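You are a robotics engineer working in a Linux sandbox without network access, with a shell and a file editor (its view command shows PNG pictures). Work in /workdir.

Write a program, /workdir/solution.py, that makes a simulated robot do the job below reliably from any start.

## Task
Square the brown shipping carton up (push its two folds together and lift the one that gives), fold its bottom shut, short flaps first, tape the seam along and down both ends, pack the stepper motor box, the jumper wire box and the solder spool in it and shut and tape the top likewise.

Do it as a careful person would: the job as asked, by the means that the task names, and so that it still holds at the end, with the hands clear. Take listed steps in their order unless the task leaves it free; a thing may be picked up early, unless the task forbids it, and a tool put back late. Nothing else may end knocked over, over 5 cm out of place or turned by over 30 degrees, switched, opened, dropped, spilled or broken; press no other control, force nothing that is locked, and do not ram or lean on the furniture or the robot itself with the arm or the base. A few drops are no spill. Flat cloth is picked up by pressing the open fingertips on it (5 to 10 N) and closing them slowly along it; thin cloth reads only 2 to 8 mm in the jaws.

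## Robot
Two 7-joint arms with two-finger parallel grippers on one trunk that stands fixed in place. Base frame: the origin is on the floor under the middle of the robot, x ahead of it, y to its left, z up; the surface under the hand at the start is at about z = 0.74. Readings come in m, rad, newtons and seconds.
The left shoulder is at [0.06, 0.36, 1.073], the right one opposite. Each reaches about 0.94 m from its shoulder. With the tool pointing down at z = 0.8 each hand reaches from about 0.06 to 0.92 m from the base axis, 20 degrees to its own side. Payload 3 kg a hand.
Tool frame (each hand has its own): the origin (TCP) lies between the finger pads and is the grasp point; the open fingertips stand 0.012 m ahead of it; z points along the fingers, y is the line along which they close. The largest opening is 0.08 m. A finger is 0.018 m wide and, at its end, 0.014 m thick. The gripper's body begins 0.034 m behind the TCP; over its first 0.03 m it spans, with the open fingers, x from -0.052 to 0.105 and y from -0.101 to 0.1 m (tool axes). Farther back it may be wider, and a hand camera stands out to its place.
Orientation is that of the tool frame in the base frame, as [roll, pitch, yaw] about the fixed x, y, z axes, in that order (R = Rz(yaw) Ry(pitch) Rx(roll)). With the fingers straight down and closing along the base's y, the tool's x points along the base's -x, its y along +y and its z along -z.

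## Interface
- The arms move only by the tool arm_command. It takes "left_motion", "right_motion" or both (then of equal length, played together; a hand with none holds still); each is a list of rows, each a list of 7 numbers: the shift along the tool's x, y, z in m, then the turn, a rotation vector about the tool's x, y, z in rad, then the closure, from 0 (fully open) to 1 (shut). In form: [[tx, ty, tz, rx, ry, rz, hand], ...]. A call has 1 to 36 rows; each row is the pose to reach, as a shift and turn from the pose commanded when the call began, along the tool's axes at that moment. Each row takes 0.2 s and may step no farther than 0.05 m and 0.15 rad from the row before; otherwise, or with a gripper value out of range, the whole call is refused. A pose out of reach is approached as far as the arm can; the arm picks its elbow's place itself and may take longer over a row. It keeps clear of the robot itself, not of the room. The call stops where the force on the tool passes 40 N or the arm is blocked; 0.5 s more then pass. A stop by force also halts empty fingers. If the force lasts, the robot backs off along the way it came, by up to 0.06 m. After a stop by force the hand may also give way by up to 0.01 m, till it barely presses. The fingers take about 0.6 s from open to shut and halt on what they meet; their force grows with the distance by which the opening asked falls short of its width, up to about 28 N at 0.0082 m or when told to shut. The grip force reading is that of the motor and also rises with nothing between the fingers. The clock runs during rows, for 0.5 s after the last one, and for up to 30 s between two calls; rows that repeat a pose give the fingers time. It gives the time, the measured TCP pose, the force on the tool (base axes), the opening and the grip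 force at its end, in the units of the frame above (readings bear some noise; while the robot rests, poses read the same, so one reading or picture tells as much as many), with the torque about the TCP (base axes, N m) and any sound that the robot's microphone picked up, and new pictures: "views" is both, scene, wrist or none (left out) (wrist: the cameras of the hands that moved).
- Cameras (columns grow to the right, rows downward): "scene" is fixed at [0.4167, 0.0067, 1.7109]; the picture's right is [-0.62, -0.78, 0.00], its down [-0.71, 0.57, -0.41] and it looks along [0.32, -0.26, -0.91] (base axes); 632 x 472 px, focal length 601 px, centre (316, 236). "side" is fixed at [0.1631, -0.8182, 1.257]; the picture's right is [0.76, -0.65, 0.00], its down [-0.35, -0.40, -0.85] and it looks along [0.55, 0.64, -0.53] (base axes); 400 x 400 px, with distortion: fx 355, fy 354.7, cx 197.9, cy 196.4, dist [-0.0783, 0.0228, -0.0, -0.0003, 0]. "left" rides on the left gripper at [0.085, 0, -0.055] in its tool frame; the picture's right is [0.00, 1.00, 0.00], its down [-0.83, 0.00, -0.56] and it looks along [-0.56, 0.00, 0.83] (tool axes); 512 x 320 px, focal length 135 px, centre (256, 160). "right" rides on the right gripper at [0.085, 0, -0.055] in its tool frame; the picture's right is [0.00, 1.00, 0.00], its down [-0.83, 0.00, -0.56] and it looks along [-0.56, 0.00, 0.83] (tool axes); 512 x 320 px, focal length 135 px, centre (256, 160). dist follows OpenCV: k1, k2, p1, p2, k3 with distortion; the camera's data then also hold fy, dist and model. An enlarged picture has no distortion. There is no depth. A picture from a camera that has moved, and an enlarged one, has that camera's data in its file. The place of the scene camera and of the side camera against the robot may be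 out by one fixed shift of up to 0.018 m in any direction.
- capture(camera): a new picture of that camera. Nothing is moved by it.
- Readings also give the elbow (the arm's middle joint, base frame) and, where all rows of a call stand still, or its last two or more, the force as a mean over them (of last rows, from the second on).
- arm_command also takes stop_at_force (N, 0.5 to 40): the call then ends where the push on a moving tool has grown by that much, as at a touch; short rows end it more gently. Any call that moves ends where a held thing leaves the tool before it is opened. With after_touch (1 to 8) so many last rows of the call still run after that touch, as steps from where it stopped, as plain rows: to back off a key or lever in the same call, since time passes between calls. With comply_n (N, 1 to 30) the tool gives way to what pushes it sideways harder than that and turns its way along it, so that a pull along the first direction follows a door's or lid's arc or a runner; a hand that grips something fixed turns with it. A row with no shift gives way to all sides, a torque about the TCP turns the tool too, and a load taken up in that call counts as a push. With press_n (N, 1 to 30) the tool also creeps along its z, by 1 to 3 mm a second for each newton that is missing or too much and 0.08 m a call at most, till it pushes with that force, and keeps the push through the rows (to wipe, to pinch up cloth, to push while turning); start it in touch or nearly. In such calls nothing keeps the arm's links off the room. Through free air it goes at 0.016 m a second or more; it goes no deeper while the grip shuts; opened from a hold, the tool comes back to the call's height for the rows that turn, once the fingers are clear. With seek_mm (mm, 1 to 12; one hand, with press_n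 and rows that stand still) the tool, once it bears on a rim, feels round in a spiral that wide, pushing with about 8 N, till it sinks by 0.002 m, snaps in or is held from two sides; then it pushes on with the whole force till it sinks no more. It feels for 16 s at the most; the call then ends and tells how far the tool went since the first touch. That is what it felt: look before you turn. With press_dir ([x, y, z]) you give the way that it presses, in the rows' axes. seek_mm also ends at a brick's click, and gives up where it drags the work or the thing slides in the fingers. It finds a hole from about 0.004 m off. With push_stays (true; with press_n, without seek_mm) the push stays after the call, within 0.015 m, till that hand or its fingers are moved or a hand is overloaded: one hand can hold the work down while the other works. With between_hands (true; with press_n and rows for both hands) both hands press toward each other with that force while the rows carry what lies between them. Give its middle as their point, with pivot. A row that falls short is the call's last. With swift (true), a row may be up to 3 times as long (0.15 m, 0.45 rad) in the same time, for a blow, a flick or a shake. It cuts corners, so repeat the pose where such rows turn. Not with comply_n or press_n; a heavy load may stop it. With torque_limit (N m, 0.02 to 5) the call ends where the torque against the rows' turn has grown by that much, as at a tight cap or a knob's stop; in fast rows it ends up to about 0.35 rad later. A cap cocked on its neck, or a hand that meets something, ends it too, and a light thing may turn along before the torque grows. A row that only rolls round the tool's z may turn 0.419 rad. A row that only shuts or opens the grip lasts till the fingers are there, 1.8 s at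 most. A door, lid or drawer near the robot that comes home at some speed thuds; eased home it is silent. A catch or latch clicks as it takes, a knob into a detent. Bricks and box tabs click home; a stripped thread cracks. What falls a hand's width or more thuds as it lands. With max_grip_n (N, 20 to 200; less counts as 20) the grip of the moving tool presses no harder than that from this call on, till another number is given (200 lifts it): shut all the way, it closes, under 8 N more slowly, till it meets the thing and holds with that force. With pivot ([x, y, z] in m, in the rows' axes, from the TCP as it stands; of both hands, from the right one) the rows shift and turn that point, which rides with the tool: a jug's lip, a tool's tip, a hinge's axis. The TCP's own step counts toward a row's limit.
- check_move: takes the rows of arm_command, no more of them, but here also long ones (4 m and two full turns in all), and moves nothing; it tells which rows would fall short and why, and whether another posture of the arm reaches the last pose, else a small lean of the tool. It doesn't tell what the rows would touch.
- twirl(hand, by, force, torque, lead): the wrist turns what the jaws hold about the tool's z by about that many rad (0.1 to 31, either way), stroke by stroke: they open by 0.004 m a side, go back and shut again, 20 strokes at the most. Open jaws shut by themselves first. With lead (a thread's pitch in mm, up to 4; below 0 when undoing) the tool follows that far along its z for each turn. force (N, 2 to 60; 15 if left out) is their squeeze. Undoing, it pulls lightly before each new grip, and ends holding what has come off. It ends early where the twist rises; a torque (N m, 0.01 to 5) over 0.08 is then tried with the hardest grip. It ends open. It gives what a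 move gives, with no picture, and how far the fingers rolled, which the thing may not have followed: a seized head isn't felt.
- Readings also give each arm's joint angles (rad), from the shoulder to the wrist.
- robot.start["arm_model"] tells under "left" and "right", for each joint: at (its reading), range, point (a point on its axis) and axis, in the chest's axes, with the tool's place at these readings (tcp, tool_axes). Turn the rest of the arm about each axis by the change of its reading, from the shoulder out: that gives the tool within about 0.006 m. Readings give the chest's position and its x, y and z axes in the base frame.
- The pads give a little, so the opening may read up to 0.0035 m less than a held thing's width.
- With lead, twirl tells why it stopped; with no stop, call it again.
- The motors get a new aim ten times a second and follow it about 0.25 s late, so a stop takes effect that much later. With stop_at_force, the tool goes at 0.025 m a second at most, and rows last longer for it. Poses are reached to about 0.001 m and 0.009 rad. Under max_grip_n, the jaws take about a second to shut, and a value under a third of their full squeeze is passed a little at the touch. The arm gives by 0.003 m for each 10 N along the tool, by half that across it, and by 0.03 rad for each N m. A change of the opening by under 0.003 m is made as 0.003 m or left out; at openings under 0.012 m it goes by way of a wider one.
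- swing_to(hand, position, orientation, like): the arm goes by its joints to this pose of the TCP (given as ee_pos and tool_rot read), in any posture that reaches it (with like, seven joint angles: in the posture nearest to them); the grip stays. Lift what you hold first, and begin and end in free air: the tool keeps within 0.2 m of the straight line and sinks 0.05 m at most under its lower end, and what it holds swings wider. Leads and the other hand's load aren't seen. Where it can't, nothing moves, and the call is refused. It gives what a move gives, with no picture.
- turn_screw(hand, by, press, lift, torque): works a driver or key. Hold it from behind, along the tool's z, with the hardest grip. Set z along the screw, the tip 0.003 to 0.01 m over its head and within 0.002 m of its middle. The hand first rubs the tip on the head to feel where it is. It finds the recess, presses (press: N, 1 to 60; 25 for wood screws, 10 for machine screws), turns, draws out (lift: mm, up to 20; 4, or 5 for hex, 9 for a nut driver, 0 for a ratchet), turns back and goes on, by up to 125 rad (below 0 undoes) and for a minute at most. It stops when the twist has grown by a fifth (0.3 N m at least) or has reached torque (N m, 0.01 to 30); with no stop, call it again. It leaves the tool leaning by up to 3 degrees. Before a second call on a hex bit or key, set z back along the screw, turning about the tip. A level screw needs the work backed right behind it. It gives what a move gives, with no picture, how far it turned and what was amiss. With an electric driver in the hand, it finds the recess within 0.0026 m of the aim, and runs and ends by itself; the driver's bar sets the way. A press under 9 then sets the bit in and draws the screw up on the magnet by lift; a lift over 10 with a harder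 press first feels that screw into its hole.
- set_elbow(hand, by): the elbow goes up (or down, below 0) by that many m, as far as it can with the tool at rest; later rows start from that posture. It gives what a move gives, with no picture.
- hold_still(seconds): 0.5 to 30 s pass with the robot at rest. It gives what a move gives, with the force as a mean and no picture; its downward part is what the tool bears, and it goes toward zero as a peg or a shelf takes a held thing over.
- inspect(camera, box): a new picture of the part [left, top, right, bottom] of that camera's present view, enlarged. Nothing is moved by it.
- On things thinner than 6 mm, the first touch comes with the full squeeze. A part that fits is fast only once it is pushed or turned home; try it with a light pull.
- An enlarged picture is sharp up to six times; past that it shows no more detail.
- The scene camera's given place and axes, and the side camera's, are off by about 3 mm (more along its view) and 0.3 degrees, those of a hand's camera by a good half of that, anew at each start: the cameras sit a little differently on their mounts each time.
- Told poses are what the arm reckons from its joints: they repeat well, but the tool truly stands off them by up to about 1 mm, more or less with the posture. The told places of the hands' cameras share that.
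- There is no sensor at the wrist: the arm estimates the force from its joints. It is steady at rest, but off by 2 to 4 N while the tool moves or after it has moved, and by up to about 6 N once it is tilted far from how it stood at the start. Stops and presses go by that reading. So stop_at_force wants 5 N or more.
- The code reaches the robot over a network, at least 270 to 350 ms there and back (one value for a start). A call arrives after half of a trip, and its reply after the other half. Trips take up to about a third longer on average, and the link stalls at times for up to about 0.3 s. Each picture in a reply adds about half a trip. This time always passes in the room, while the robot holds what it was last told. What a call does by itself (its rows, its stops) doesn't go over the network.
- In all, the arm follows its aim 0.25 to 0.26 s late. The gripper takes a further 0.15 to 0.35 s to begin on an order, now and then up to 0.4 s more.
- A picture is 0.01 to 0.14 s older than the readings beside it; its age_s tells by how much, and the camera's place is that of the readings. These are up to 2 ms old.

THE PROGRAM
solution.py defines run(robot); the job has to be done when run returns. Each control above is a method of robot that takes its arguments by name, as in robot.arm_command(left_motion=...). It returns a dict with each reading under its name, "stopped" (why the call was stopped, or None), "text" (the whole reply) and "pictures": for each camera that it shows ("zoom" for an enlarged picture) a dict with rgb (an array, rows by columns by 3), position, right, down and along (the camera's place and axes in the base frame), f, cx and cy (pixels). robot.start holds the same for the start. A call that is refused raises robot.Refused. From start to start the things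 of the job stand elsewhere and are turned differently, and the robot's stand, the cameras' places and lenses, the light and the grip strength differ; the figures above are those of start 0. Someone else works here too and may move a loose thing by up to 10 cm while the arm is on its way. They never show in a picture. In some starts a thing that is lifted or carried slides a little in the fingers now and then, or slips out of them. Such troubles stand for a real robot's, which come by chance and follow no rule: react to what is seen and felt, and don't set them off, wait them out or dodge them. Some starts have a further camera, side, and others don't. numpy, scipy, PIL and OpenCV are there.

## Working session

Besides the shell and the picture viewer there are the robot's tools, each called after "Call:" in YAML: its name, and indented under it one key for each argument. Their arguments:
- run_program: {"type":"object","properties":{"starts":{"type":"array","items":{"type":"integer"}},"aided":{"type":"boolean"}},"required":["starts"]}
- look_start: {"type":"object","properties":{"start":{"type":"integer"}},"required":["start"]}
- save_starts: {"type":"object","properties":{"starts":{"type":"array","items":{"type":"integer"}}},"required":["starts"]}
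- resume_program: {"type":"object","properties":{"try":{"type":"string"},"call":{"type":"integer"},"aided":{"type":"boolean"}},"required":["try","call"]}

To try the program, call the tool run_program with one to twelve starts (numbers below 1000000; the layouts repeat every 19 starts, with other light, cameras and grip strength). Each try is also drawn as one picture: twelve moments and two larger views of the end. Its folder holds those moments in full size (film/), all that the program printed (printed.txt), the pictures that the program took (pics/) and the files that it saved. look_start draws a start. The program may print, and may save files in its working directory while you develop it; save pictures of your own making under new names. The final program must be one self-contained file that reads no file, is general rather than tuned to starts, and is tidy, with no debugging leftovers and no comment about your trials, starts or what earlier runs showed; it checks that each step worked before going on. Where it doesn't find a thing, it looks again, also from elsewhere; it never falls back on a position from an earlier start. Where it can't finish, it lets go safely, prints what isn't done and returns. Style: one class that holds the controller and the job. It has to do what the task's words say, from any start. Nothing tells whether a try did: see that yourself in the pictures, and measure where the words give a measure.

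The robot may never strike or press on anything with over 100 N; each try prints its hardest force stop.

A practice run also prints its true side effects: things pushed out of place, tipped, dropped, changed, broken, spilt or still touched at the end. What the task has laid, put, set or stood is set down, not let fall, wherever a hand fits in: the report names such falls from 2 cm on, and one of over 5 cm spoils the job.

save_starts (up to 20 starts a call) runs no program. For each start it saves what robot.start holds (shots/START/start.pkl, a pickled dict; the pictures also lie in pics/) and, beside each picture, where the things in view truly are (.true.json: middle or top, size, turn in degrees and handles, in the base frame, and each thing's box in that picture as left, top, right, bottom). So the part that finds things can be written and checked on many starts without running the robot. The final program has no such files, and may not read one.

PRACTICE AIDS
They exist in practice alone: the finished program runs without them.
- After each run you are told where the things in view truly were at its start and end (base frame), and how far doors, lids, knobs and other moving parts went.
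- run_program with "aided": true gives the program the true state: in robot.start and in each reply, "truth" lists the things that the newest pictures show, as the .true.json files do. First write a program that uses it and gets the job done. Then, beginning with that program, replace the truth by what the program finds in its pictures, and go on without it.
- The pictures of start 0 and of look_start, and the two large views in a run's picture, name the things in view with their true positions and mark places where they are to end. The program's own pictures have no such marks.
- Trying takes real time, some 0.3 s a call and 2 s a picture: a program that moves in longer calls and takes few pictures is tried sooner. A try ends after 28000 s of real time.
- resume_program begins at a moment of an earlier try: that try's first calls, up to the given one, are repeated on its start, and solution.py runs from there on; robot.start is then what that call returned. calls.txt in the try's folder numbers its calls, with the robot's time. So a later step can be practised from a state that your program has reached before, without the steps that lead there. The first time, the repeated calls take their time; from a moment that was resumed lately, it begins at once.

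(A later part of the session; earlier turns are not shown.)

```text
truly, at the end (base frame, m): brown shipping carton middle [0.554, 0.029, 0.792], turned 21.0 degrees; stepper motor box middle [0.596, -0.068, 0.797], turned -159.0 degrees; brown shipping carton inside top [0.582, -0.042, 0.748], turned 21.0 degrees; jumper wire box middle [0.584, -0.033, 0.758], turned -160.0 degrees; solder spool middle [0.575, -0.01, 0.788], turned -22.0 degrees; brown shipping carton left top flap middle [0.515, -0.066, 0.837], turned to 93.2 degrees (shut 90.0, open 0.0); brown shipping carton front top flap middle [0.568, -0.006, 0.843], turned to 90.4 degrees (shut 90.0, open 0.0); brown shipping carton back top flap middle [0.601, -0.076, 0.843], turned to 90.4 degrees (shut 90.0, open 0.0); brown shipping carton left wall middle [0.48, -0.081, 0.792], turned to 87.4 degrees (shut 90.0, open 0.0); purple resistor block middle [0.612, 0.418, 0.765], turned -90.0 degrees; brown shipping carton back wall middle [0.615, -0.112, 0.792], turned to 92.6 degrees (shut 90.0, open 0.0); transistor block middle [0.612, 0.47, 0.766], turned -90.0 degrees; red tape gun middle [0.646, -0.502, 0.769], turned 9.0 degrees; brown shipping carton right top flap middle [0.654, -0.017, 0.835], turned to 96.1 degrees (shut 90.0, open 0.0); blue resistor block middle [0.682, 0.418, 0.765], turned -90.0 degrees; brown shipping carton left bottom flap middle [0.515, -0.066, 0.745], turned to 89.7 degrees (shut 90.0, open 0.0)
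truly, parts that move: brown shipping carton back top flap turns from 90 (shut) to 0 (open) degrees: 0 at the start, -109.5 to 90.5 on the way, 90.4 at the end; brown shipping carton back wall turns from 90 (shut) to 0 (open) degrees: 178 at the start, 49.2 to 178 on the way, 92.6 at the end; brown shipping carton front top flap turns from 90 (shut) to 0 (open) degrees: 0 at the start, -110 to 90.4 on the way, 90.4 at the end; brown shipping carton left top flap turns from 90 (shut) to 0 (open) degrees: 0 at the start, 0 to 156.5 on the way, 93.2 at the end; brown shipping carton left wall turns from 90 (shut) to 0 (open) degrees: 2 at the start, 2 to 130.8 on the way, 87.4 at the end; brown shipping carton back bottom flap turns from 90 (shut) to 0 (open) degrees: 0 at the start, -0.9 to 90.5 on the way, 90 at the end; brown shipping carton right bottom flap turns from 90 (shut) to 0 (open) degrees: -0 at the start, -0 to 161 on the way, 92.8 at the end; brown shipping carton front bottom flap turns from 90 (shut) to 0 (open) degrees: 0 at the start, -1.1 to 90.4 on the way, 90 at the end

start 84: the program ran to its end; ended at 851 s after 485 calls; force stops 0; side effects: none; picture: runs/098_start84/film.png
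truly, at the start (base frame, m): brown shipping carton middle [0.64, -0.188, 0.742], turned -118.0 degrees; stepper motor box middle [0.733, 0.19, 0.764], turned -74.0 degrees; brown shipping carton inside top [0.601, -0.167, 0.818], turned -118.0 degrees; jumper wire box middle [0.817, 0.081, 0.755], turned 177.0 degrees; solder spool middle [0.699, -0.011, 0.755], turned -34.0 degrees; brown shipping carton back wall middle [0.569, -0.32, 0.751], turned to 178.0 degrees (shut 90.0, open 0.0); brown shipping carton back bottom flap middle [0.491, -0.278, 0.751], turned to 0.0 degrees (shut 90.0, open 0.0); brown shipping carton back top flap middle [0.647, -0.362, 0.751], turned to 0.0 degrees (shut 90.0, open 0.0); brown shipping carton right bottom flap middle [0.478, -0.311, 0.744], turned to -0.0 degrees (shut 90.0, open 0.0); brown shipping carton front bottom flap middle [0.562, -0.146, 0.742], turned to 0.0 degrees (shut 90.0, open 0.0); brown shipping carton left wall middle [0.657, -0.157, 0.748], turned to 2.0 degrees (shut 90.0, open 0.0); brown shipping carton front top flap middle [0.718, -0.23, 0.742], turned to 0.0 degrees (shut 90.0, open 0.0); brown shipping carton left bottom flap middle [0.582, -0.117, 0.748], turned to 0.0 degrees (shut 90.0, open 0.0); brown shipping carton left top flap middle [0.732, -0.198, 0.748], turned to 0.0 degrees (shut 90.0, open 0.0); purple resistor block middle [0.662, 0.418, 0.765], turned -90.0 degrees; leaflet middle [0.925, -0.254, 0.873], turned -91.0 degrees
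truly, at the end (base frame, m): brown shipping carton middle [0.546, 0.029, 0.792], turned 23.0 degrees; stepper motor box middle [0.595, -0.065, 0.797], turned -156.0 degrees; brown shipping carton inside top [0.577, -0.042, 0.748], turned 23.0 degrees; jumper wire box middle [0.581, -0.033, 0.758], turned -156.0 degrees; solder spool middle [0.569, -0.009, 0.788], turned -4.0 degrees; brown shipping carton left top flap middle [0.512, -0.068, 0.837], turned to 93.7 degrees (shut 90.0, open 0.0); brown shipping carton front top flap middle [0.561, -0.006, 0.843], turned to 90.4 degrees (shut 90.0, open 0.0); brown shipping carton left wall middle [0.477, -0.085, 0.792], turned to 87.4 degrees (shut 90.0, open 0.0); brown shipping carton back top flap middle [0.598, -0.074, 0.843], turned to 90.4 degrees (shut 90.0, open 0.0); brown shipping carton back wall middle [0.613, -0.109, 0.792], turned to 92.6 degrees (shut 90.0, open 0.0); brown shipping carton right top flap middle [0.648, -0.012, 0.834], turned to 97.6 degrees (shut 90.0, open 0.0); purple resistor block middle [0.662, 0.418, 0.765], turned -90.0 degrees; brown shipping carton left bottom flap middle [0.512, -0.068, 0.746], turned to 90.6 degrees (shut 90.0, open 0.0); transistor block middle [0.662, 0.47, 0.766], turned -90.0 degrees; brown shipping carton front bottom flap middle [0.561, -0.006, 0.742], turned to 90.0 degrees (shut 90.0, open 0.0); brown shipping carton right wall middle [0.682, 0.004, 0.792], turned to 87.4 degrees (shut 90.0, open 0.0)
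truly, parts that move: brown shipping carton back wall turns from 90 (shut) to 0 (open) degrees: 178 at the start, 49.2 to 178 on the way, 92.6 at the end; brown shipping carton back bottom flap turns from 90 (shut) to 0 (open) degrees: 0 at the start, 0 to 90.4 on the way, 90 at the end; brown shipping carton back top flap turns from 90 (shut) to 0 (open) degrees: 0 at the start, -110 to 90.5 on the way, 90.4 at the end; brown shipping carton right bottom flap turns from 90 (shut) to 0 (open) degrees: -0 at the start, -0.2 to 161.9 on the way, 93.3 at the end; brown shipping carton front bottom flap turns from 90 (shut) to 0 (open) degrees: 0 at the start, 0 to 90.6 on the way, 90 at the end; brown shipping carton left wall turns from 90 (shut) to 0 (open) degrees: 2 at the start, 2 to 130.8 on the way, 87.4 at the end; brown shipping carton front top flap turns from 90 (shut) to 0 (open) degrees: 0 at the start, -110 to 90.4 on the way, 90.4 at the end; brown shipping carton left bottom flap turns from 90 (shut) to 0 (open) degrees: 0 at the start, -0.1 to 157.3 on the way, 90.6 at the end

start 85: the program ran to its end; ended at 795 s after 452 calls; force stops 0; side effects: none; picture: runs/098_start85/film.png
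truly, at the start (base frame, m): brown shipping carton middle [0.544, -0.069, 0.742], turned -89.0 degrees; stepper motor box middle [0.504, 0.195, 0.764], turned 74.0 degrees; brown shipping carton inside top [0.499, -0.07, 0.818], turned -89.0 degrees; jumper wire box middle [0.735, 0.135, 0.755], turned -169.0 degrees; solder spool middle [0.588, 0.158, 0.755], turned 106.0 degrees; brown shipping carton back top flap middle [0.635, -0.218, 0.751], turned to 0.0 degrees (shut 90.0, open 0.0); brown shipping carton back wall middle [0.547, -0.219, 0.751], turned to 178.0 degrees (shut 90.0, open 0.0); red tape gun middle [0.589, -0.45, 0.769], turned 11.0 degrees; brown shipping carton back bottom flap middle [0.458, -0.221, 0.751], turned to 0.0 degrees (shut 90.0, open 0.0); brown shipping carton front top flap middle [0.633, -0.068, 0.742], turned to 0.0 degrees (shut 90.0, open 0.0); brown shipping carton left top flap middle [0.628, -0.033, 0.748], turned to 0.0 degrees (shut 90.0, open 0.0); leaflet middle [0.902, -0.071, 0.873], turned -86.0 degrees; brown shipping carton left wall middle [0.543, -0.034, 0.748], turned to 2.0 degrees (shut 90.0, open 0.0); brown shipping carton front bottom flap middle [0.455, -0.071, 0.742], turned to 0.0 degrees (shut 90.0, open 0.0); brown shipping carton left bottom flap middle [0.458, -0.036, 0.748], turned to 0.0 degrees (shut 90.0, open 0.0); purple resistor block middle [0.612, 0.568, 0.765], turned -90.0 degrees
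truly, at the end (base frame, m): brown shipping carton middle [0.551, 0.027, 0.792], turned 23.0 degrees; stepper motor box middle [0.6, -0.068, 0.798], turned 113.0 degrees; brown shipping carton inside top [0.581, -0.044, 0.748], turned 23.0 degrees; jumper wire box middle [0.586, -0.035, 0.759], turned -157.0 degrees; solder spool middle [0.575, -0.012, 0.789], turned 109.0 degrees; brown shipping carton left top flap middle [0.515, -0.07, 0.836], turned to 94.0 degrees (shut 90.0, open 0.0); red tape gun middle [0.588, -0.452, 0.769], turned 11.0 degrees; brown shipping carton front top flap middle [0.566, -0.008, 0.843], turned to 90.4 degrees (shut 90.0, open 0.0); brown shipping carton left wall middle [0.481, -0.086, 0.792], turned to 87.4 degrees (shut 90.0, open 0.0); brown shipping carton back top flap middle [0.602, -0.077, 0.843], turned to 90.3 degrees (shut 90.0, open 0.0); brown shipping carton back wall middle [0.617, -0.112, 0.792], turned to 92.6 degrees (shut 90.0, open 0.0); brown shipping carton right top flap middle [0.653, -0.016, 0.835], turned to 96.4 degrees (shut 90.0, open 0.0); brown shipping carton left bottom flap middle [0.515, -0.07, 0.745], turned to 89.7 degrees (shut 90.0, open 0.0); brown shipping carton front bottom flap middle [0.566, -0.008, 0.742], turned to 90.1 degrees (shut 90.0, open 0.0); brown shipping carton back bottom flap middle [0.602, -0.077, 0.742], turned to 90.0 degrees (shut 90.0, open 0.0); brown shipping carton right wall middle [0.687, 0.0, 0.792], turned to 87.4 degrees (shut 90.0, open 0.0)
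truly, parts that move: brown shipping carton back top flap turns from 90 (shut) to 0 (open) degrees: 0 at the start, -109.6 to 90.5 on the way, 90.3 at the end; brown shipping carton back wall turns from 90 (shut) to 0 (open) degrees: 178 at the start, 48.1 to 178 on the way, 92.6 at the end; brown shipping carton back bottom flap turns from 90 (shut) to 0 (open) degrees: 0 at the start, 0 to 90.5 on the way, 90 at the end; brown shipping carton front top flap turns from 90 (shut) to 0 (open) degrees: 0 at the start, -109.5 to 90.4 on the way, 90.4 at the end; brown shipping carton left top flap turns from 90 (shut) to 0 (open) degrees: 0 at the start, 0 to 157.9 on the way, 94 at the end; brown shipping carton left wall turns from 90 (shut) to 0 (open) degrees: 2 at the start, 2 to 131.9 on the way, 87.4 at the end; brown shipping carton front bottom flap turns from 90 (shut) to 0 (open) degrees: 0 at the start, 0 to 90.5 on the way, 90.1 at the end; brown shipping carton left bottom flap turns from 90 (shut) to 0 (open) degrees: 0 at the start, 0 to 155.1 on the way, 89.7 at the end

start 89: the program ran to its end; ended at 758 s after 431 calls; force stops 0; side effects: none; picture: runs/098_start89/film.png
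truly, at the start (base frame, m): brown shipping carton middle [0.532, -0.08, 0.742], turned -147.0 degrees; stepper motor box middle [0.535, 0.17, 0.764], turned -141.0 degrees; brown shipping carton inside top [0.508, -0.042, 0.818], turned -147.0 degrees; jumper wire box middle [0.862, 0.075, 0.755], turned 3.0 degrees; solder spool middle [0.669, 0.207, 0.755], turned 8.0 degrees; brown shipping carton left top flap middle [0.607, -0.132, 0.748], turned to 0.0 degrees (shut 90.0, open 0.0); brown shipping carton front top flap middle [0.58, -0.155, 0.742], turned to 0.0 degrees (shut 90.0, open 0.0); brown shipping carton back top flap middle [0.453, -0.235, 0.751], turned to 0.0 degrees (shut 90.0, open 0.0); brown shipping carton left wall middle [0.561, -0.061, 0.748], turned to 2.0 degrees (shut 90.0, open 0.0); purple resistor block middle [0.662, 0.468, 0.765], turned -90.0 degrees; brown shipping carton back wall middle [0.405, -0.16, 0.751], turned to 178.0 degrees (shut 90.0, open 0.0); blue resistor block middle [0.732, 0.468, 0.765], turned -90.0 degrees; transistor block middle [0.662, 0.52, 0.766], turned -90.0 degrees; brown shipping carton left bottom flap middle [0.516, 0.011, 0.748], turned to 0.0 degrees (shut 90.0, open 0.0); capacitor block middle [0.732, 0.52, 0.766], turned -90.0 degrees; brown shipping carton front bottom flap middle [0.484, -0.005, 0.742], turned to 0.0 degrees (shut 90.0, open 0.0)
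truly, at the end (base frame, m): brown shipping carton middle [0.549, 0.033, 0.792], turned 23.0 degrees; stepper motor box middle [0.594, -0.058, 0.797], turned -156.0 degrees; brown shipping carton inside top [0.579, -0.038, 0.748], turned 23.0 degrees; jumper wire box middle [0.581, -0.028, 0.758], turned 23.0 degrees; solder spool middle [0.571, -0.004, 0.788], turned -49.0 degrees; brown shipping carton front top flap middle [0.564, -0.002, 0.843], turned to 90.4 degrees (shut 90.0, open 0.0); brown shipping carton left top flap middle [0.513, -0.064, 0.837], turned to 93.1 degrees (shut 90.0, open 0.0); brown shipping carton left wall middle [0.479, -0.081, 0.792], turned to 87.4 degrees (shut 90.0, open 0.0); brown shipping carton back top flap middle [0.6, -0.071, 0.843], turned to 90.4 degrees (shut 90.0, open 0.0); brown shipping carton back wall middle [0.615, -0.106, 0.792], turned to 92.6 degrees (shut 90.0, open 0.0); brown shipping carton right top flap middle [0.651, -0.009, 0.834], turned to 97.3 degrees (shut 90.0, open 0.0); brown shipping carton left bottom flap middle [0.513, -0.064, 0.746], turned to 90.1 degrees (shut 90.0, open 0.0); purple resistor block middle [0.662, 0.468, 0.765], turned -90.0 degrees; brown shipping carton front bottom flap middle [0.564, -0.002, 0.742], turned to 90.0 degrees (shut 90.0, open 0.0); brown shipping carton right wall middle [0.685, 0.007, 0.792], turned to 87.4 degrees (shut 90.0, open 0.0)
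truly, parts that move: brown shipping carton left top flap turns from 90 (shut) to 0 (open) degrees: 0 at the start, 0 to 156.3 on the way, 93.1 at the end; brown shipping carton front top flap turns from 90 (shut) to 0 (open) degrees: 0 at the start, -109.9 to 90.4 on the way, 90.4 at the end; brown shipping carton back top flap turns from 90 (shut) to 0 (open) degrees: 0 at the start, -109.8 to 90.5 on the way, 90.4 at the end; brown shipping carton left wall turns from 90 (shut) to 0 (open) degrees: 2 at the start, 2 to 131 on the way, 87.4 at the end; brown shipping carton back wall turns from 90 (shut) to 0 (open) degrees: 178 at the start, 49 to 178 on the way, 92.6 at the end; brown shipping carton left bottom flap turns from 90 (shut) to 0 (open) degrees: 0 at the start, 0 to 156.3 on the way, 90.1 at the end; brown shipping carton front bottom flap turns from 90 (shut) to 0 (open) degrees: 0 at the start, 0 to 90.5 on the way, 90 at the end; brown shipping carton back bottom flap turns from 90 (shut) to 0 (open) degrees: 0 at the start, 0 to 90.5 on the way, 90 at the end

start 92: the program ran to its end; ended at 814 s after 434 calls; force stops 0; side effects: spares gun on the floor; picture: runs/098_start92/film.png
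truly, at the start (base frame, m): brown shipping carton middle [0.681, -0.16, 0.742], turned -80.0 degrees; stepper motor box middle [0.925, 0.18, 0.764], turned 6.0 degrees; brown shipping carton inside top [0.637, -0.168, 0.818], turned -80.0 degrees; jumper wire box middle [0.548, 0.119, 0.755], turned -176.0 degrees; solder spool middle [0.813, 0.147, 0.755], turned 143.0 degrees; brown shipping carton back bottom flap middle [0.62, -0.324, 0.751], turned to 0.0 degrees (shut 90.0, open 0.0); brown shipping carton right bottom flap middle [0.63, -0.357, 0.744], turned to -0.0 degrees (shut 90.0, open 0.0); brown shipping carton front bottom flap middle [0.594, -0.176, 0.742], turned to 0.0 degrees (shut 90.0, open 0.0); brown shipping carton back wall middle [0.708, -0.308, 0.751], turned to 178.0 degrees (shut 90.0, open 0.0); brown shipping carton left bottom flap middle [0.591, -0.141, 0.748], turned to 0.0 degrees (shut 90.0, open 0.0); brown shipping carton left wall middle [0.675, -0.126, 0.748], turned to 2.0 degrees (shut 90.0, open 0.0); brown shipping carton back top flap middle [0.795, -0.292, 0.751], turned to 0.0 degrees (shut 90.0, open 0.0); brown shipping carton front top flap middle [0.769, -0.145, 0.742], turned to 0.0 degrees (shut 90.0, open 0.0); brown shipping carton left top flap middle [0.758, -0.111, 0.748], turned to 0.0 degrees (shut 90.0, open 0.0); purple resistor block middle [0.712, 0.468, 0.765], turned -90.0 degrees; blue resistor block middle [0.782, 0.468, 0.765], turned -90.0 degrees
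truly, at the end (base frame, m): brown shipping carton middle [0.382, -0.01, 0.866], turned -151.0 degrees; stepper motor box middle [0.74, 0.069, 0.764], turned 45.0 degrees; brown shipping carton inside top [0.419, -0.077, 0.911], turned -151.0 degrees; jumper wire box middle [0.8, 0.21, 0.755], turned 75.0 degrees; solder spool middle [0.689, 0.21, 0.755], turned 162.0 degrees; brown shipping carton left bottom flap middle [0.48, -0.041, 0.913], turned to 90.8 degrees (shut 90.0, open 0.0); brown shipping carton front bottom flap middle [0.4, -0.043, 0.917], turned to 90.3 degrees (shut 90.0, open 0.0); brown shipping carton left wall middle [0.514, -0.024, 0.866], turned to 87.4 degrees (shut 90.0, open 0.0); brown shipping carton right bottom flap middle [0.352, -0.116, 0.906], turned to 100.3 degrees (shut 90.0, open 0.0); brown shipping carton back bottom flap middle [0.432, -0.114, 0.917], turned to 90.4 degrees (shut 90.0, open 0.0); brown shipping carton right wall middle [0.319, -0.133, 0.866], turned to 87.4 degrees (shut 90.0, open 0.0); brown shipping carton back wall middle [0.451, -0.147, 0.866], turned to 92.6 degrees (shut 90.0, open 0.0); brown shipping carton front top flap middle [0.382, -0.011, 0.778], turned to 1.5 degrees (shut 90.0, open 0.0); brown shipping carton left top flap middle [0.514, -0.024, 0.782], turned to 0.0 degrees (shut 90.0, open 0.0); brown shipping carton right top flap middle [0.318, -0.133, 0.782], turned to -0.0 degrees (shut 90.0, open 0.0)
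truly, parts that move: brown shipping carton back bottom flap turns from 90 (shut) to 0 (open) degrees: 0 at the start, 0 to 90.5 on the way, 90.4 at the end; brown shipping carton right bottom flap turns from 90 (shut) to 0 (open) degrees: -0 at the start, -0 to 168.1 on the way, 100.3 at the end; brown shipping carton front bottom flap turns from 90 (shut) to 0 (open) degrees: 0 at the start, 0 to 90.4 on the way, 90.3 at the end; brown shipping carton back wall turns from 90 (shut) to 0 (open) degrees: 178 at the start, 49 to 178 on the way, 92.6 at the end; brown shipping carton left bottom flap turns from 90 (shut) to 0 (open) degrees: 0 at the start, 0 to 149.6 on the way, 90.8 at the end; brown shipping carton left wall turns from 90 (shut) to 0 (open) degrees: 2 at the start, 2 to 131 on the way, 87.4 at the end; brown shipping carton back top flap turns from 90 (shut) to 0 (open) degrees: 0 at the start, -0.2 to 2.2 on the way, -0.2 at the end; brown shipping carton front top flap turns from 90 (shut) to 0 (open) degrees: 0 at the start, 0 to 1.5 on the way, 1.5 at the end
```

```bash
cd /workdir; grep -an "== 5" runs/098_start78/log.txt; awk '/== 5/{p=1} p' runs/098_start78/log.txt | cut -c1-210 | head -150
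```

```text
177:== 5 tape the bottom @235 t396
== 5 tape the bottom @235 t396
#236 t399 locate |r e[0,0,0] F[1,0,0]
   s237 scene q86 (0.734,-0.572,1,0,0,0) tape gun
   s238 right q89 (0.730,-0.570,1,0,0,0) tape gun
   m240 meas sr q86 (0.732,-0.570,1,0,0,0) d2 tape gun
   m243 meas slr q93 (0.589,-0.037,22,3,91,44) d0 standing err(4,-1,1.1) T bbf:44 bw:93 fbf:44 lbf:94 rbf:93
#244 t409 hold_flaps_s |l e[0,1,0] F[0,-1,-1]
   m247 conf slr q92 (0.590,-0.036,22,3,91,44) d1 standing err(4,-0,1.1) T bbf:44 bw:93 fbf:44 lbf:94 rbf:93
#248 t413 hold_flaps_s |l e[0,1,0] F[0,-2,-2]
#249 t416 hold_flaps_s |l e[1,-1,5] F[1,-1,9]
#250 t418 take_gun |r e[0,0,-1] F[0,0,0]
   m251 meas r q90 (0.727,-0.568,2,0,0,0) d6 tape gun err(3,-1,-0.1)
#252 t422 take_gun |r e[0,1,0] F[0,0,-1]
#253 t424 seize |r e[0,0,0] F[-1,1,0] gap21.8
#254 t426 take_gun |r e[-1,0,0] F[0,0,-5] gap21.8
#255 t432 carry_gun |r e[0,0,0] F[4,2,-4] gap21.8
   gunsit 0.0 30
#257 t436 carry_gun |r e[1,1,0] F[3,2,-4] gap21.8 LIM q[0.23,1.44,0.28,0.11,0.99,1.7,1.55]
   gunsit 0.0 34
!! Starting over, since a move was cut short (a pose is out of reach).
#259 t437 roll |r e[0,0,0] F[4,3,-4] gap21.8 LIM q[0.23,1.44,0.29,0.11,0.99,1.7,1.55] right hand out of reach (row 1: joint 4 at its end (1 is at the shoulder); short by 0.007 m and 0.0 rad)
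#260 t438 put_gun_back |r e[0,0,0] F[2,1,-3] gap21.8 right hand out of reach (row 2: the arm is stretched; short by 0.009 m and 0.0 rad)
#261 t440 put_gun_back |r e[0,0,0] F[4,1,-4] gap21.8 right hand out of reach (row 1: the arm is stretched; short by 0.01 m and 0.0 rad)
#262 t445 back_off |r e[0,0,0] F[1,2,-2] gap22.2 stopped in row 3 (right hand): the force on the tool changed by as much as was asked; the commanded pose now lies on the row's line, as far 
#263 t448 back_off |l e[-1,0,-3] F[-2,0,-2] |r e[1,0,0] F[4,2,2]
#264 t451 go_home |l e[0,0,-3] F[0,-1,-1] |r e[1,2,-2] F[2,3,1]
#265 t454 go_home |l e[0,1,0] F[0,0,-1]
#266 t457 go_home |r e[0,0,0] F[0,-1,-1]
   m268 meas sr q0 (1.178,-0.722,-110,0,0,0) d476 tape gun err(508,-549,170.3) tilt176 dz6
#269 t460 locate |r e[0,0,0] F[0,-1,-1]
   s270 scene q74 (0.730,-0.179,80,180,0,0) tape gun err(3,4,-0.4) tilt176 dz6
   s271 right q76 (0.727,-0.184,78,180,0,0) tape gun err(-0,-1,-1.9) tilt176 dz6
   m273 meas sr q76 (0.729,-0.180,79,180,0,0) d4 tape gun err(2,3,-1.1) tilt176 dz6
#274 t468 slide_gun |r e[1,1,0] F[2,-1,-1]
   m275 conf r q71 (0.728,-0.185,79,180,0,0) d4 tape gun err(0,-2,-1.1) tilt176 dz6
#276 t471 slide_gun |r e[1,2,5] F[-1,2,10]
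#277 t476 slide_gun |r e[2,1,5] F[4,4,10]
#278 t478 slide_gun |r e[0,0,-1] F[1,0,-1]
#279 t480 go_home |r e[0,1,0] F[0,0,-1]
#280 t482 go_home |r e[0,0,-1] F[0,-1,0]
   m282 meas sr q72 (0.603,-0.459,91,180,0,0) d12 tape gun err(-3,4,0.0) tilt176 dz6
#283 t488 flip_gun |r e[0,0,0] F[0,-1,0]
   m284 conf r q86 (0.600,-0.464,91,180,0,0) d6 tape gun err(-2,-1,0.0) tilt174 dz7
#285 t491 flip_gun |r e[0,0,0] F[1,-1,-1]
#286 t494 flip_gun |r e[1,0,0] F[2,-1,-1] gap22.2
#287 t502 flip_gun |r e[0,0,0] F[0,-1,-5] gap21.8
#288 t504 flip_gun |r e[0,1,0] F[0,0,-5] gap21.8
#289 t512 flip_gun |r e[0,0,0] F[0,0,-1] gap21.8
#290 t514 release |r e[0,1,0] F[0,0,-1]
#291 t515 flip_gun |r e[0,1,0] F[1,-1,-1]
#292 t517 go_home |r e[0,0,0] F[0,1,-1]
#293 t519 go_home |r e[0,0,0] F[1,0,0]
   m295 meas sr q82 (0.595,-0.497,186,0,0,0) d27 tape gun err(-1,-2,-0.4)
#296 t524 steer_gun |r e[0,1,0] F[0,0,-1]
   m297 conf r q89 (0.594,-0.495,186,0,0,0) d3 tape gun err(-3,-0,-0.4)
#298 t526 steer_gun |r e[0,1,0] F[1,0,0]
#299 t530 steer_gun |r e[0,0,0] F[0,0,0] gap21.8
#300 t538 steer_gun |r e[1,1,-1] F[0,2,0] gap21.8
#301 t539 steer_gun |r e[1,0,-1] F[-1,0,0] gap21.8
#302 t540 release |r e[1,0,-1] F[0,0,0]
#303 t542 steer_gun |r e[0,0,-1] F[0,-1,-1]
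#304 t544 go_home |r e[0,0,0] F[0,-1,-1] LIM q[-0.89,-0.39,0.71,2.5,0.3,0.97,-3.63]
#305 t550 go_home |r e[0,0,0] F[0,-2,0]
   m307 meas sr q83 (0.600,-0.497,4,0,0,0) d7 tape gun err(4,-3,-0.9)
   m310 meas slr q92 (0.554,-0.050,19,4,128,55) d38 standing err(3,-1,1.2) T bbf:53 bw:93 fbf:53 lbf:94 rbf:93
#311 t557 hold_flaps_s |l e[0,0,0] F[0,0,-1]
   m314 conf slr q90 (0.554,-0.048,19,4,128,55) d2 standing err(4,0,1.2) T bbf:53 bw:93 fbf:53 lbf:94 rbf:93
#315 t560 hold_flaps_s |l e[0,0,1] F[-1,-1,0]
#316 t563 hold_flaps_s |l e[0,0,5] F[-1,-1,11]
#317 t565 take_gun |r e[0,0,0] F[0,0,0]
   m318 meas r q89 (0.599,-0.496,5,0,0,0) d2 tape gun err(3,-2,-0.5)
#319 t568 take_gun |r e[0,0,0] F[0,-1,1]
#320 t570 seize |r e[0,0,0] F[0,-1,1] gap21.8
#321 t572 take_gun |r e[0,1,-1] F[0,-1,-5] gap21.8
#322 t579 carry_gun |r e[0,-1,1] F[3,3,-4] gap21.8
   gunsit 0.0 29
#324 t583 carry_gun |r e[0,0,-1] F[3,3,-4] gap21.8
   gunsit 0.0 30
#326 t587 roll |r e[2,0,1] F[9,4,-4] gap23.7 heard: rip, rip
#327 t592 roll |r e[0,0,1] F[3,2,-2] gap21.8 heard: rip
#328 t593 roll |r e[0,0,2] F[2,2,3] gap21.8 heard: rip
#329 t597 steady_carto |l e[0,1,0] F[-1,0,-1]
#330 t598 steady_carto |l e[0,-1,6] F[-6,-3,13]
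#331 t604 roll |r e[0,0,1] F[4,2,0] gap22.2 LIM q[-0.05,-0.57,0.18,2.99,1.55,1.51,-0.34] heard: rip, rip, rip, rip
!! Starting over, since a move was cut short (a pose is out of reach).
#332 t606 roll |r e[0,0,0] F[-2,-2,2] gap21.8 LIM q[-0.17,-0.61,0.28,3.04,1.56,1.59,-0.38] right hand out of reach (row 4: joint 4 at its end (1 is at the shoulder); short by 0.004 m and 0.017 rad)
#333 t607 put_gun_back |r e[0,0,0] F[0,0,1] gap21.8 LIM q[-0.17,-0.61,0.28,3.04,1.56,1.59,-0.38] right hand out of reach (row 1: joint 4 at its end (1 is at the shoulder); short by 0.009 m and 0.0 rad)
#334 t608 put_gun_back |r e[0,0,0] F[1,0,-1] gap21.8 LIM q[-0.2,-0.61,0.3,3.03,1.57,1.61,-0.38] right hand out of reach (row 1: joint 4 at its end (1 is at the shoulder); short by 0.009 m and 0.0 rad)
#335 t610 back_off |r e[0,0,0] F[4,3,-2] gap21.8 LIM q[-0.2,-0.61,0.3,3.04,1.57,1.6,-0.39] stopped in row 1 (right hand): the force on the tool changed by as much as was asked; the commanded pose now lies on th
#336 t612 back_off |l e[0,1,0] F[-2,-1,-2] |r e[1,0,1] F[4,3,2] LIM q[-0.2,-0.6,0.3,3.03,1.57,1.6,-0.39] heard: snap, thud
#337 t614 go_home |l e[0,1,0] F[-1,-2,0] |r e[1,0,-1] F[4,2,1]
#338 t617 go_home |l e[0,0,0] F[-2,-2,0]
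#339 t620 go_home |r e[0,0,0] F[0,0,-1]
   m341 meas sr q0 (1.091,-0.633,-74,0,0,0) d511 tape gun
#342 t623 locate |r e[0,0,0] F[0,0,-1]
   s343 scene q74 (0.481,-0.018,24,270,23,0) tape gun
   s344 right q0 
   m346 meas sr q49 (0.486,-0.021,26,270,23,0) d5 tape gun
#347 t628 locate |r e[0,2,0] F[0,-1,0]
   s348 scene q73 (0.498,-0.056,19,180,0,0) tape gun
   s349 right q74 (0.498,-0.100,-1,270,23,0) tape gun
   m351 meas sr q58 (0.490,-0.017,24,270,23,0) d9 tape gun
   m353 meas sr q56 (0.501,-0.094,-1,270,23,0) d7 tape gun
   m355 meas sr q64 (0.499,-0.055,21,180,0,0) d1 tape gun
!! Starting over, since a move was cut short (stopped in row 14 (right hand): the force on the tool passed its limit at 46 N (the readings are from after the stop); the commanded pose is now the measured one).
#356 t638 slide_gun |r e[0,0,0] F[-1,0,4] stopped in row 14 (right hand): the force on the tool passed its limit at 46 N (the readings are from after the stop); the commanded pose is
#357 t642 back_off |l e[0,0,0] F[0,-2,0] |r e[1,-2,-2] F[1,0,0]
#358 t643 go_home |r e[-1,-2,-1] F[2,0,0]
#359 t646 go_home |r e[0,0,-1] F[1,-1,-1]
   m361 meas sr q73 (0.486,-0.037,19,90,6,0) d23 tape gun
#362 t651 topple_gun |r e[1,-1,0] F[0,-1,-1]
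   m363 conf r q88 (0.490,-0.035,19,90,6,0) d5 tape gun
!! Starting over, since a move was cut short (stopped in row 4 (right hand): the force on the tool passed its limit at 40 N (the readings are from after the stop); the commanded pose is now the measured one).
#364 t653 topple_gun |r e[0,0,0] F[-1,-1,5] stopped in row 4 (right hand): the force on the tool passed its limit at 40 N (the readings are from after the stop); the commanded pose is 
#365 t656 back_off |l e[0,0,0] F[0,-2,-3] |r e[0,1,0] F[1,-1,-1]
#366 t657 go_home |r e[0,1,0] F[1,1,0]
#367 t659 go_home |r e[0,0,0] F[1,0,0]
   m369 meas sr q72 (0.486,-0.036,19,90,6,0) d0 tape gun
#370 t664 topple_gun |r e[1,-1,0] F[1,0,-1]
   m371 conf r q88 (0.488,-0.035,19,90,6,0) d3 tape gun
!! Starting over, since a move was cut short (stopped in row 4 (right hand): the force on the tool passed its limit at 40 N (the readings are from after the stop); the commanded pose is now the measured one).
 File "solution.py", line 1550, in main
    def main(b): b.job()
                 ~~~~~^^
  File "solution.py", line 1528, in job
    s.stage_no = i; s.save(); log(f'== {i} {st[i][0]} @{s.n} t{s.reading["time_s"]:.0f}'); s.see_through(st[i][1])
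                                                                                           ~~~~~~~~~~~~~^^^^^^^^^^
  File "solution.py", line 1396, in see_through
    raise RuntimeError('it failed again and again')
RuntimeError: it failed again and again

#372 t666 topple_gun |r e[0,0,0] F[-1,-1,1] stopped in row 4 (right hand): the force on the tool passed its limit at 40 N (the readings are from after the stop); the commanded pose is 
   PEEK 375 IG bbf:90 btf:0 bw:93 fbf:90 ftf:1 lbf:96 ltf:1 lw:87 rbf:94 rtf:2 rw:87 stepper :[0.744, 0.074, 0.764] y136.0 c inside:[0.564, -0.043, 0.911] y-161.0 jumper w:[0.779, 0.2, 0.755] y-90.0 solder s:[0
```

View /workdir/runs/098_start78/film.png

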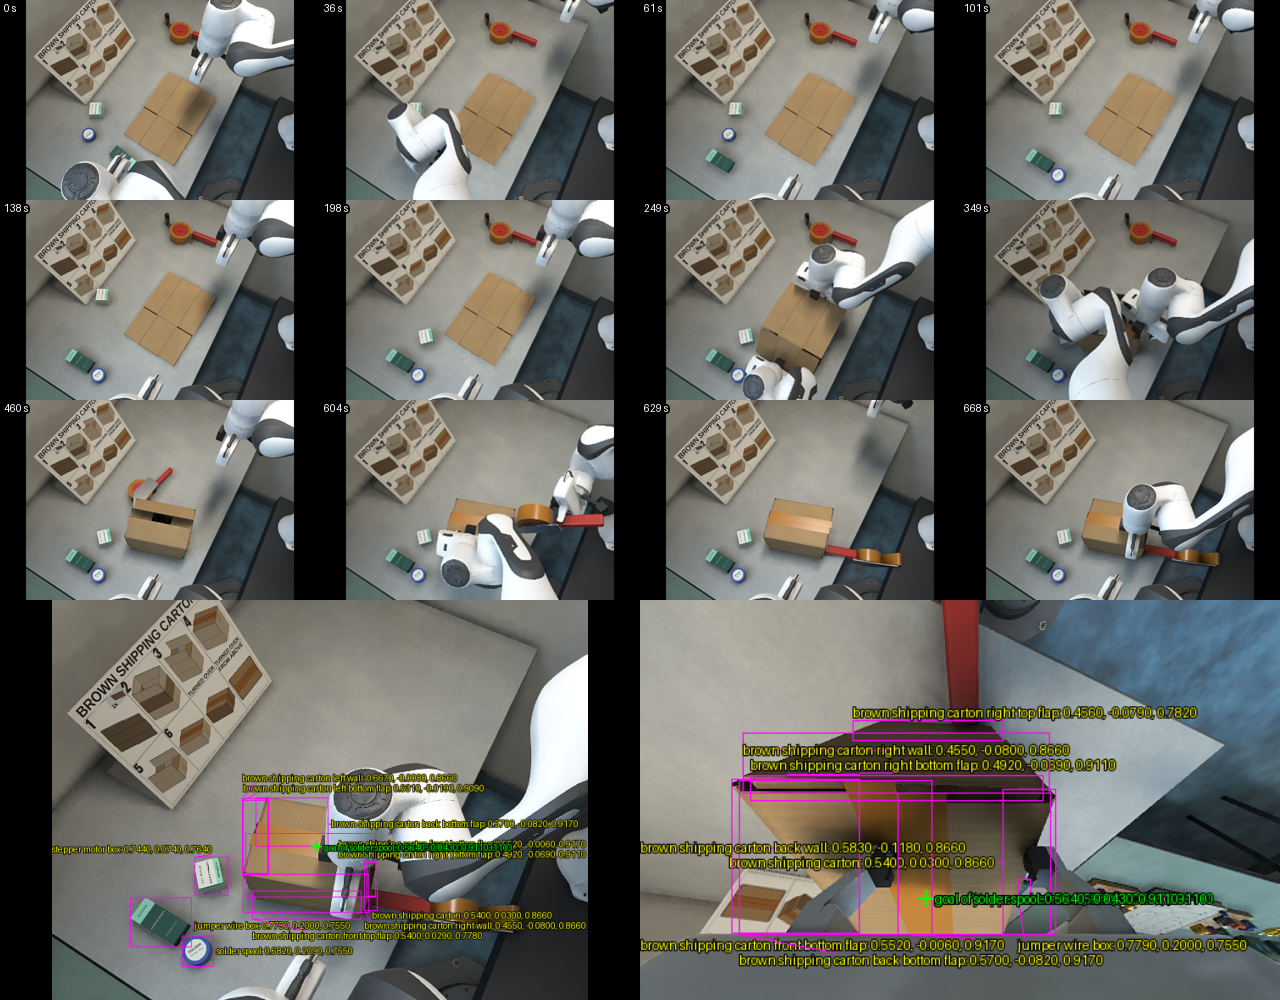

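```bash
cd /workdir; grep -a "carry_gun.*LIM\|roll .*LIM" runs/09[8]*/log.txt runs/089*/log.txt | grep -av "q\[[^]]*,\(2\.[0-9]*\|3.0[0-9]*\),[-0-9.]*,[-0-9.]*,[-0-9.]*\]" | cut -c1-170; echo; grep -ao "roll .*LIM q\[[^]]*\]" runs/098*/log.txt runs/089*/log.txt | sed 's/\/log.txt.*q\[/ /; s/\]//' | awk -F'[ ,]' '{if($5>m[$1])m[$1]=$5} END{for(k in m)print k,m[k]}' | sort
```

```text
runs/098_start78/log.txt:#257 t436 carry_gun |r e[1,1,0] F[3,2,-4] gap21.8 LIM q[0.23,1.44,0.28,0.11,0.99,1.7,1.55]
runs/098_start78/log.txt:#259 t437 roll |r e[0,0,0] F[4,3,-4] gap21.8 LIM q[0.23,1.44,0.29,0.11,0.99,1.7,1.55] right hand out of reach (row 1: joint 4 at its end (1 is at

runs/089_start33 3.01
runs/089_start34 2.99
runs/089_start35 3.0
runs/089_start58 3.0
runs/089_start59 3.01
runs/089_start60 3.0
runs/089_start65 3.01
runs/089_start66 3.0
runs/089_start70 3.0
runs/098_start33 3.0
runs/098_start73 3.0
runs/098_start77 2.98
runs/098_start78 3.04
runs/098_start79 3.0
runs/098_start82 3.02
runs/098_start84 2.97
runs/098_start85 2.98
runs/098_start89 2.99
runs/098_start92 3.03
```

```bash
cd /workdir; awk '/== 5/{p=1} p' runs/098_start92/log.txt | cut -c1-200 | grep -av "go_home" | head -130
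```

```text
== 5 tape the bottom @232 t393
#233 t396 locate |r e[0,0,-1] F[1,0,0]
   s234 scene q85 (0.867,-0.572,347,0,0,0) tape gun
   s235 right q75 (0.863,-0.577,345,0,0,0) tape gun
   m237 meas sr q85 (0.866,-0.572,348,0,0,0) d1 tape gun
   m240 meas slr q94 (0.581,-0.032,21,3,100,44) d1 standing err(2,1,0.4) T bbf:45 bw:93 fbf:45 lbf:93 rbf:100
#241 t405 hold_flaps_s |l e[-1,0,0] F[0,2,1]
   m244 conf slr q94 (0.582,-0.030,21,3,100,44) d2 standing err(3,3,0.4) T bbf:45 bw:93 fbf:45 lbf:93 rbf:100
#245 t408 hold_flaps_s |l e[-1,0,0] F[-2,1,2]
#246 t411 hold_flaps_s |l e[0,-1,5] F[-1,2,13]
#247 t414 take_gun |r e[0,0,0] F[1,-1,1]
   m248 meas r q89 (0.854,-0.566,-13,0,0,0) d13 tape gun err(-2,-1,-0.6)
#249 t417 take_gun |r e[0,0,0] F[0,-1,2]
#250 t419 seize |r e[0,0,-1] F[0,-1,2] gap22.0
#251 t421 take_gun |r e[-1,0,-2] F[1,-1,-3] gap22.0
#252 t427 carry_gun |r e[0,0,0] F[-1,-1,-5] gap22.0
   gunsit 0.0 43
#254 t431 carry_gun |r e[0,1,0] F[1,-1,-4] gap22.0
   gunsit 0.0 40
#256 t434 roll |r e[2,0,0] F[4,0,-5] gap24.1
#257 t436 roll |r e[0,-1,-1] F[0,-1,-4] gap22.0
#258 t439 roll |r e[2,0,0] F[4,1,-6] gap24.8
#259 t442 roll |r e[0,0,0] F[0,0,-5] gap22.0
#260 t445 roll |r e[2,1,0] F[3,0,-6] gap25.6
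!! Starting over, since the tape does not take hold.
#261 t447 roll |r e[0,0,0] F[-1,-2,-4] gap22.0
#262 t452 put_gun_back |r e[0,0,0] F[0,0,-1] gap0.0 heard: thud stopped in row 17 (right hand): the held thing left the tool; the commanded pose is now the measured one
#263 t457 back_off |l e[0,0,-3] F[0,1,0] |r e[0,0,0] F[1,0,0]
   m268 meas sr q0 (1.177,-0.978,-73,270,23,0) d524 tape gun err(652,-584,82.4) tilt90 dz17
#269 t466 locate |r e[1,1,0] F[2,-2,-1]
   s270 scene q77 (0.524,-0.401,217,180,0,0) tape gun err(3,-10,1.7) tilt90 dz17
   s271 right q67 (0.522,-0.396,204,270,23,0) tape gun err(-4,-2,-0.7) tilt90 dz17
   m273 meas sr q54 (0.522,-0.399,217,180,0,0) d3 tape gun err(1,-9,1.3) tilt90 dz17
   m275 meas sr q78 (0.521,-0.399,204,270,23,0) d2 tape gun err(-4,-4,-0.7) tilt90 dz17
#276 t473 topple_gun |r e[-1,0,0] F[0,0,1]
   m277 conf r q86 (0.520,-0.397,204,270,23,0) d2 tape gun err(-5,-3,-0.7) tilt90 dz17
#278 t477 topple_gun |r e[1,0,1] F[-1,-1,2]
#279 t479 topple_gun |r e[0,0,1] F[0,-1,2] gap54.0
#280 t485 topple_gun |r e[1,-1,0] F[0,-2,1] gap54.0
#281 t486 release |r e[1,0,1] F[-1,-1,-1]
#282 t489 topple_gun |r e[1,2,0] F[1,-1,0]
   m286 meas sr q82 (0.612,-0.472,-184,0,0,0) d12 tape gun err(-0,-3,-0.0)
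#287 t500 steer_gun |r e[0,0,0] F[0,-1,1]
   m288 conf r q90 (0.615,-0.470,-184,0,0,0) d4 tape gun err(3,-0,-0.0)
#289 t503 steer_gun |r e[-1,0,0] F[1,-1,2]
#290 t504 steer_gun |r e[-1,0,0] F[1,-1,1] gap22.0
#291 t512 steer_gun |r e[0,0,0] F[2,-3,0] gap22.0
#292 t514 steer_gun |r e[0,0,0] F[1,-2,0] gap22.0
#293 t515 release |r e[0,0,0] F[0,-2,0]
#294 t517 steer_gun |r e[0,0,0] F[2,0,-1]
   m298 meas sr q86 (0.627,-0.474,4,0,0,0) d12 tape gun err(6,-4,-1.1)
   m301 meas slr q94 (0.581,-0.034,21,3,100,53) d2 standing err(2,1,0.4) T bbf:53 btf:2 bw:93 fbf:53 lbf:91 rbf:100
#302 t528 hold_flaps_s |l e[0,0,-1] F[-1,3,0]
   m305 conf slr q96 (0.582,-0.033,21,3,100,53) d2 standing err(2,3,0.4) T bbf:53 btf:2 bw:93 fbf:53 lbf:91 rbf:100
#306 t531 hold_flaps_s |l e[0,-1,-1] F[-3,2,1]
#307 t534 hold_flaps_s |l e[1,-1,5] F[0,0,12]
#308 t536 take_gun |r e[0,0,1] F[0,-1,1]
   m309 meas r q88 (0.620,-0.470,5,0,0,0) d8 tape gun err(-1,-1,-0.2)
#310 t540 take_gun |r e[0,0,0] F[0,-2,2]
#311 t542 seize |r e[0,0,0] F[0,-1,2] gap22.0
#312 t544 take_gun |r e[-1,0,-1] F[1,-2,-5] gap22.0
#313 t550 carry_gun |r e[0,1,0] F[-1,-2,-5] gap22.0
   gunsit 0.0 41
#315 t553 carry_gun |r e[0,0,1] F[1,-2,-3] gap22.0
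   gunsit 0.0 40
#317 t557 roll |r e[1,0,0] F[5,1,-5] gap24.1
#318 t559 roll |r e[0,0,0] F[0,-2,-2] gap22.0
#319 t562 roll |r e[2,0,1] F[4,-1,-5] gap24.8
#320 t564 roll |r e[-1,0,0] F[1,-2,-2] gap22.0
#321 t567 roll |r e[1,0,1] F[4,1,-5] gap25.6 heard: rip
#322 t572 roll |r e[1,0,2] F[4,0,-2] gap24.1 heard: rip
#323 t574 roll |r e[1,0,2] F[3,0,0] gap24.1
#324 t578 steady_carto |l e[0,0,0] F[-2,2,0] heard: snap
#325 t579 steady_carto |l e[1,0,5] F[-2,1,12]
#326 t585 roll |r e[-1,1,1] F[0,-2,-1] gap24.1 heard: rip
#327 t589 roll |r e[0,0,1] F[0,-2,2] gap24.5 LIM q[-0.09,-0.35,0.17,3.0,1.54,1.55,-0.78] heard: rip
#328 t590 roll |r e[0,0,1] F[0,-1,3] gap24.5 LIM q[-0.1,-0.23,0.17,2.97,1.54,1.55,-0.96] heard: rip
#329 t592 roll |r e[0,0,1] F[-1,0,4] gap26.6 LIM q[-0.1,-0.1,0.17,2.95,1.54,1.54,-1.1]
#330 t594 roll |r e[-1,0,0] F[0,-2,-2] gap25.2 LIM q[-0.09,-0.32,0.16,3.0,1.53,1.55,-0.83]
#331 t596 roll |r e[0,0,1] F[-1,-1,2] gap23.4 LIM q[-0.09,-0.22,0.15,2.97,1.55,1.56,-1.03]
#332 t598 roll |r e[0,0,1] F[-1,-1,3] gap25.2 LIM q[-0.09,-0.09,0.15,2.95,1.55,1.55,-1.16]
#333 t600 roll |r e[0,0,0] F[-2,-1,-2] gap25.2 LIM q[-0.08,-0.31,0.15,3.0,1.53,1.54,-0.84]
#334 t602 roll |r e[0,0,1] F[-1,-1,3] gap22.3 LIM q[-0.08,-0.2,0.14,2.97,1.55,1.58,-1.1]
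#335 t604 roll |r e[-1,0,1] F[-1,-2,2] gap24.1 LIM q[-0.08,-0.07,0.14,2.94,1.55,1.57,-1.23]
#336 t607 roll |r e[0,-1,0] F[0,-2,-2] gap25.2 LIM q[-0.11,-0.31,0.18,3.0,1.54,1.56,-0.84]
#337 t610 roll |r e[1,0,1] F[-1,-3,2] gap31.0
#338 t612 roll |r e[0,0,2] F[-2,-3,4] gap33.5
#339 t614 roll |r e[1,0,3] F[-2,-2,5] gap35.6
#340 t616 roll |r e[1,1,3] F[-2,-3,7] gap38.5 heard: snap
#341 t624 put_gun_back |r e[0,1,1] F[1,-1,-2] gap22.0
#342 t627 put_gun_back |r e[0,0,6] F[-2,-2,10] gap22.0
#343 t629 release |r e[0,-1,6] F[0,-2,1]
#344 t631 put_gun_back |r e[0,1,-1] F[1,-2,1]
#345 t632 tape_seam |l e[0,0,0] F[-2,-1,-2]
   m350 meas sr q85 (0.899,-0.581,-13,0,0,0) d48 tape gun
   m353 meas slr q96 (0.502,-0.059,26,3,117,88) d83 standing err(1,2,1.1) T bw:93 rbf:100
#354 t648 hold_flaps_s |l e[1,1,1] F[-1,1,0]
   m357 conf slr q95 (0.502,-0.058,26,3,117,88) d1 standing err(1,3,1.1) T bw:93 rbf:100
#358 t651 hold_flaps_s |l e[0,0,1] F[-1,2,1]
#359 t654 hold_flaps_s |l e[0,0,5] F[-2,2,12]
#360 t657 take_gun |r e[0,0,0] F[1,-1,0]
   m361 meas r q88 (0.886,-0.576,-13,0,0,0) d14 tape gun err(-3,-1,-0.2)
#362 t660 take_gun |r e[0,0,0] F[1,-2,2]
#363 t662 seize |r e[0,0,0] F[2,-2,2] gap22.0
#364 t664 take_gun |r e[-1,0,0] F[0,-2,-4] gap22.0
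#365 t670 carry_gun |r e[-1,1,0] F[0,-1,-4] gap22.0
   gunsit 0.0 41
#367 t674 carry_gun |r e[0,0,0] F[1,0,-4] gap22.0
   gunsit 0.0 39
#369 t677 roll |r e[1,0,0] F[5,0,-5] gap24.5
#370 t680 roll |r e[0,0,0] F[0,-2,-3] gap22.0
#371 t682 roll |r e[1,0,1] F[3,-1,-6] gap24.8
#372 t685 roll |r e[0,0,0] F[0,-2,-3] gap22.0
#373 t688 roll |r e[1,-1,0] F[5,1,-5] gap25.9
!! Starting over, since the tape does not take hold.
#374 t690 roll |r e[0,-1,0] F[0,-1,-2] gap22.0
#375 t698 put_gun_back |r e[0,0,2] F[1,-3,1] gap22.0
#376 t700 put_gun_back |r e[0,0,3] F[0,-1,3] gap22.0
#377 t703 release |r e[-1,0,3] F[2,-2,0]
#378 t704 put_gun_back |r e[-1,0,-1] F[0,-1,0]
#379 t708 back_off |l e[0,-1,0] F[0,1,0] |r e[0,0,0] F[1,-1,2]
   m384 meas sr q85 (0.879,-0.576,-13,0,0,0) d27 tape gun
   m387 meas slr q95 (0.501,-0.059,26,4,92,87) d0 standing err(1,1,0.8) T bw:93 rbf:100
#388 t723 hold_flaps_s |l e[1,0,0] F[-2,2,0]
   m391 conf slr q94 (0.502,-0.057,26,4,92,87) d2 standing err(2,3,0.8) T bw:93 rbf:100
#392 t726 hold_flaps_s |l e[0,-1,1] F[-1,0,1]
#393 t729 hold_flaps_s |l e[1,-1,5] F[-1,3,13]
#394 t732 take_gun |r e[0,0,0] F[1,-2,-1]
   m395 meas r q88 (0.868,-0.571,-13,0,0,0) d12 tape gun err(-2,-1,-0.3)
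#396 t735 take_gun |r e[0,0,0] F[0,-1,1]
```

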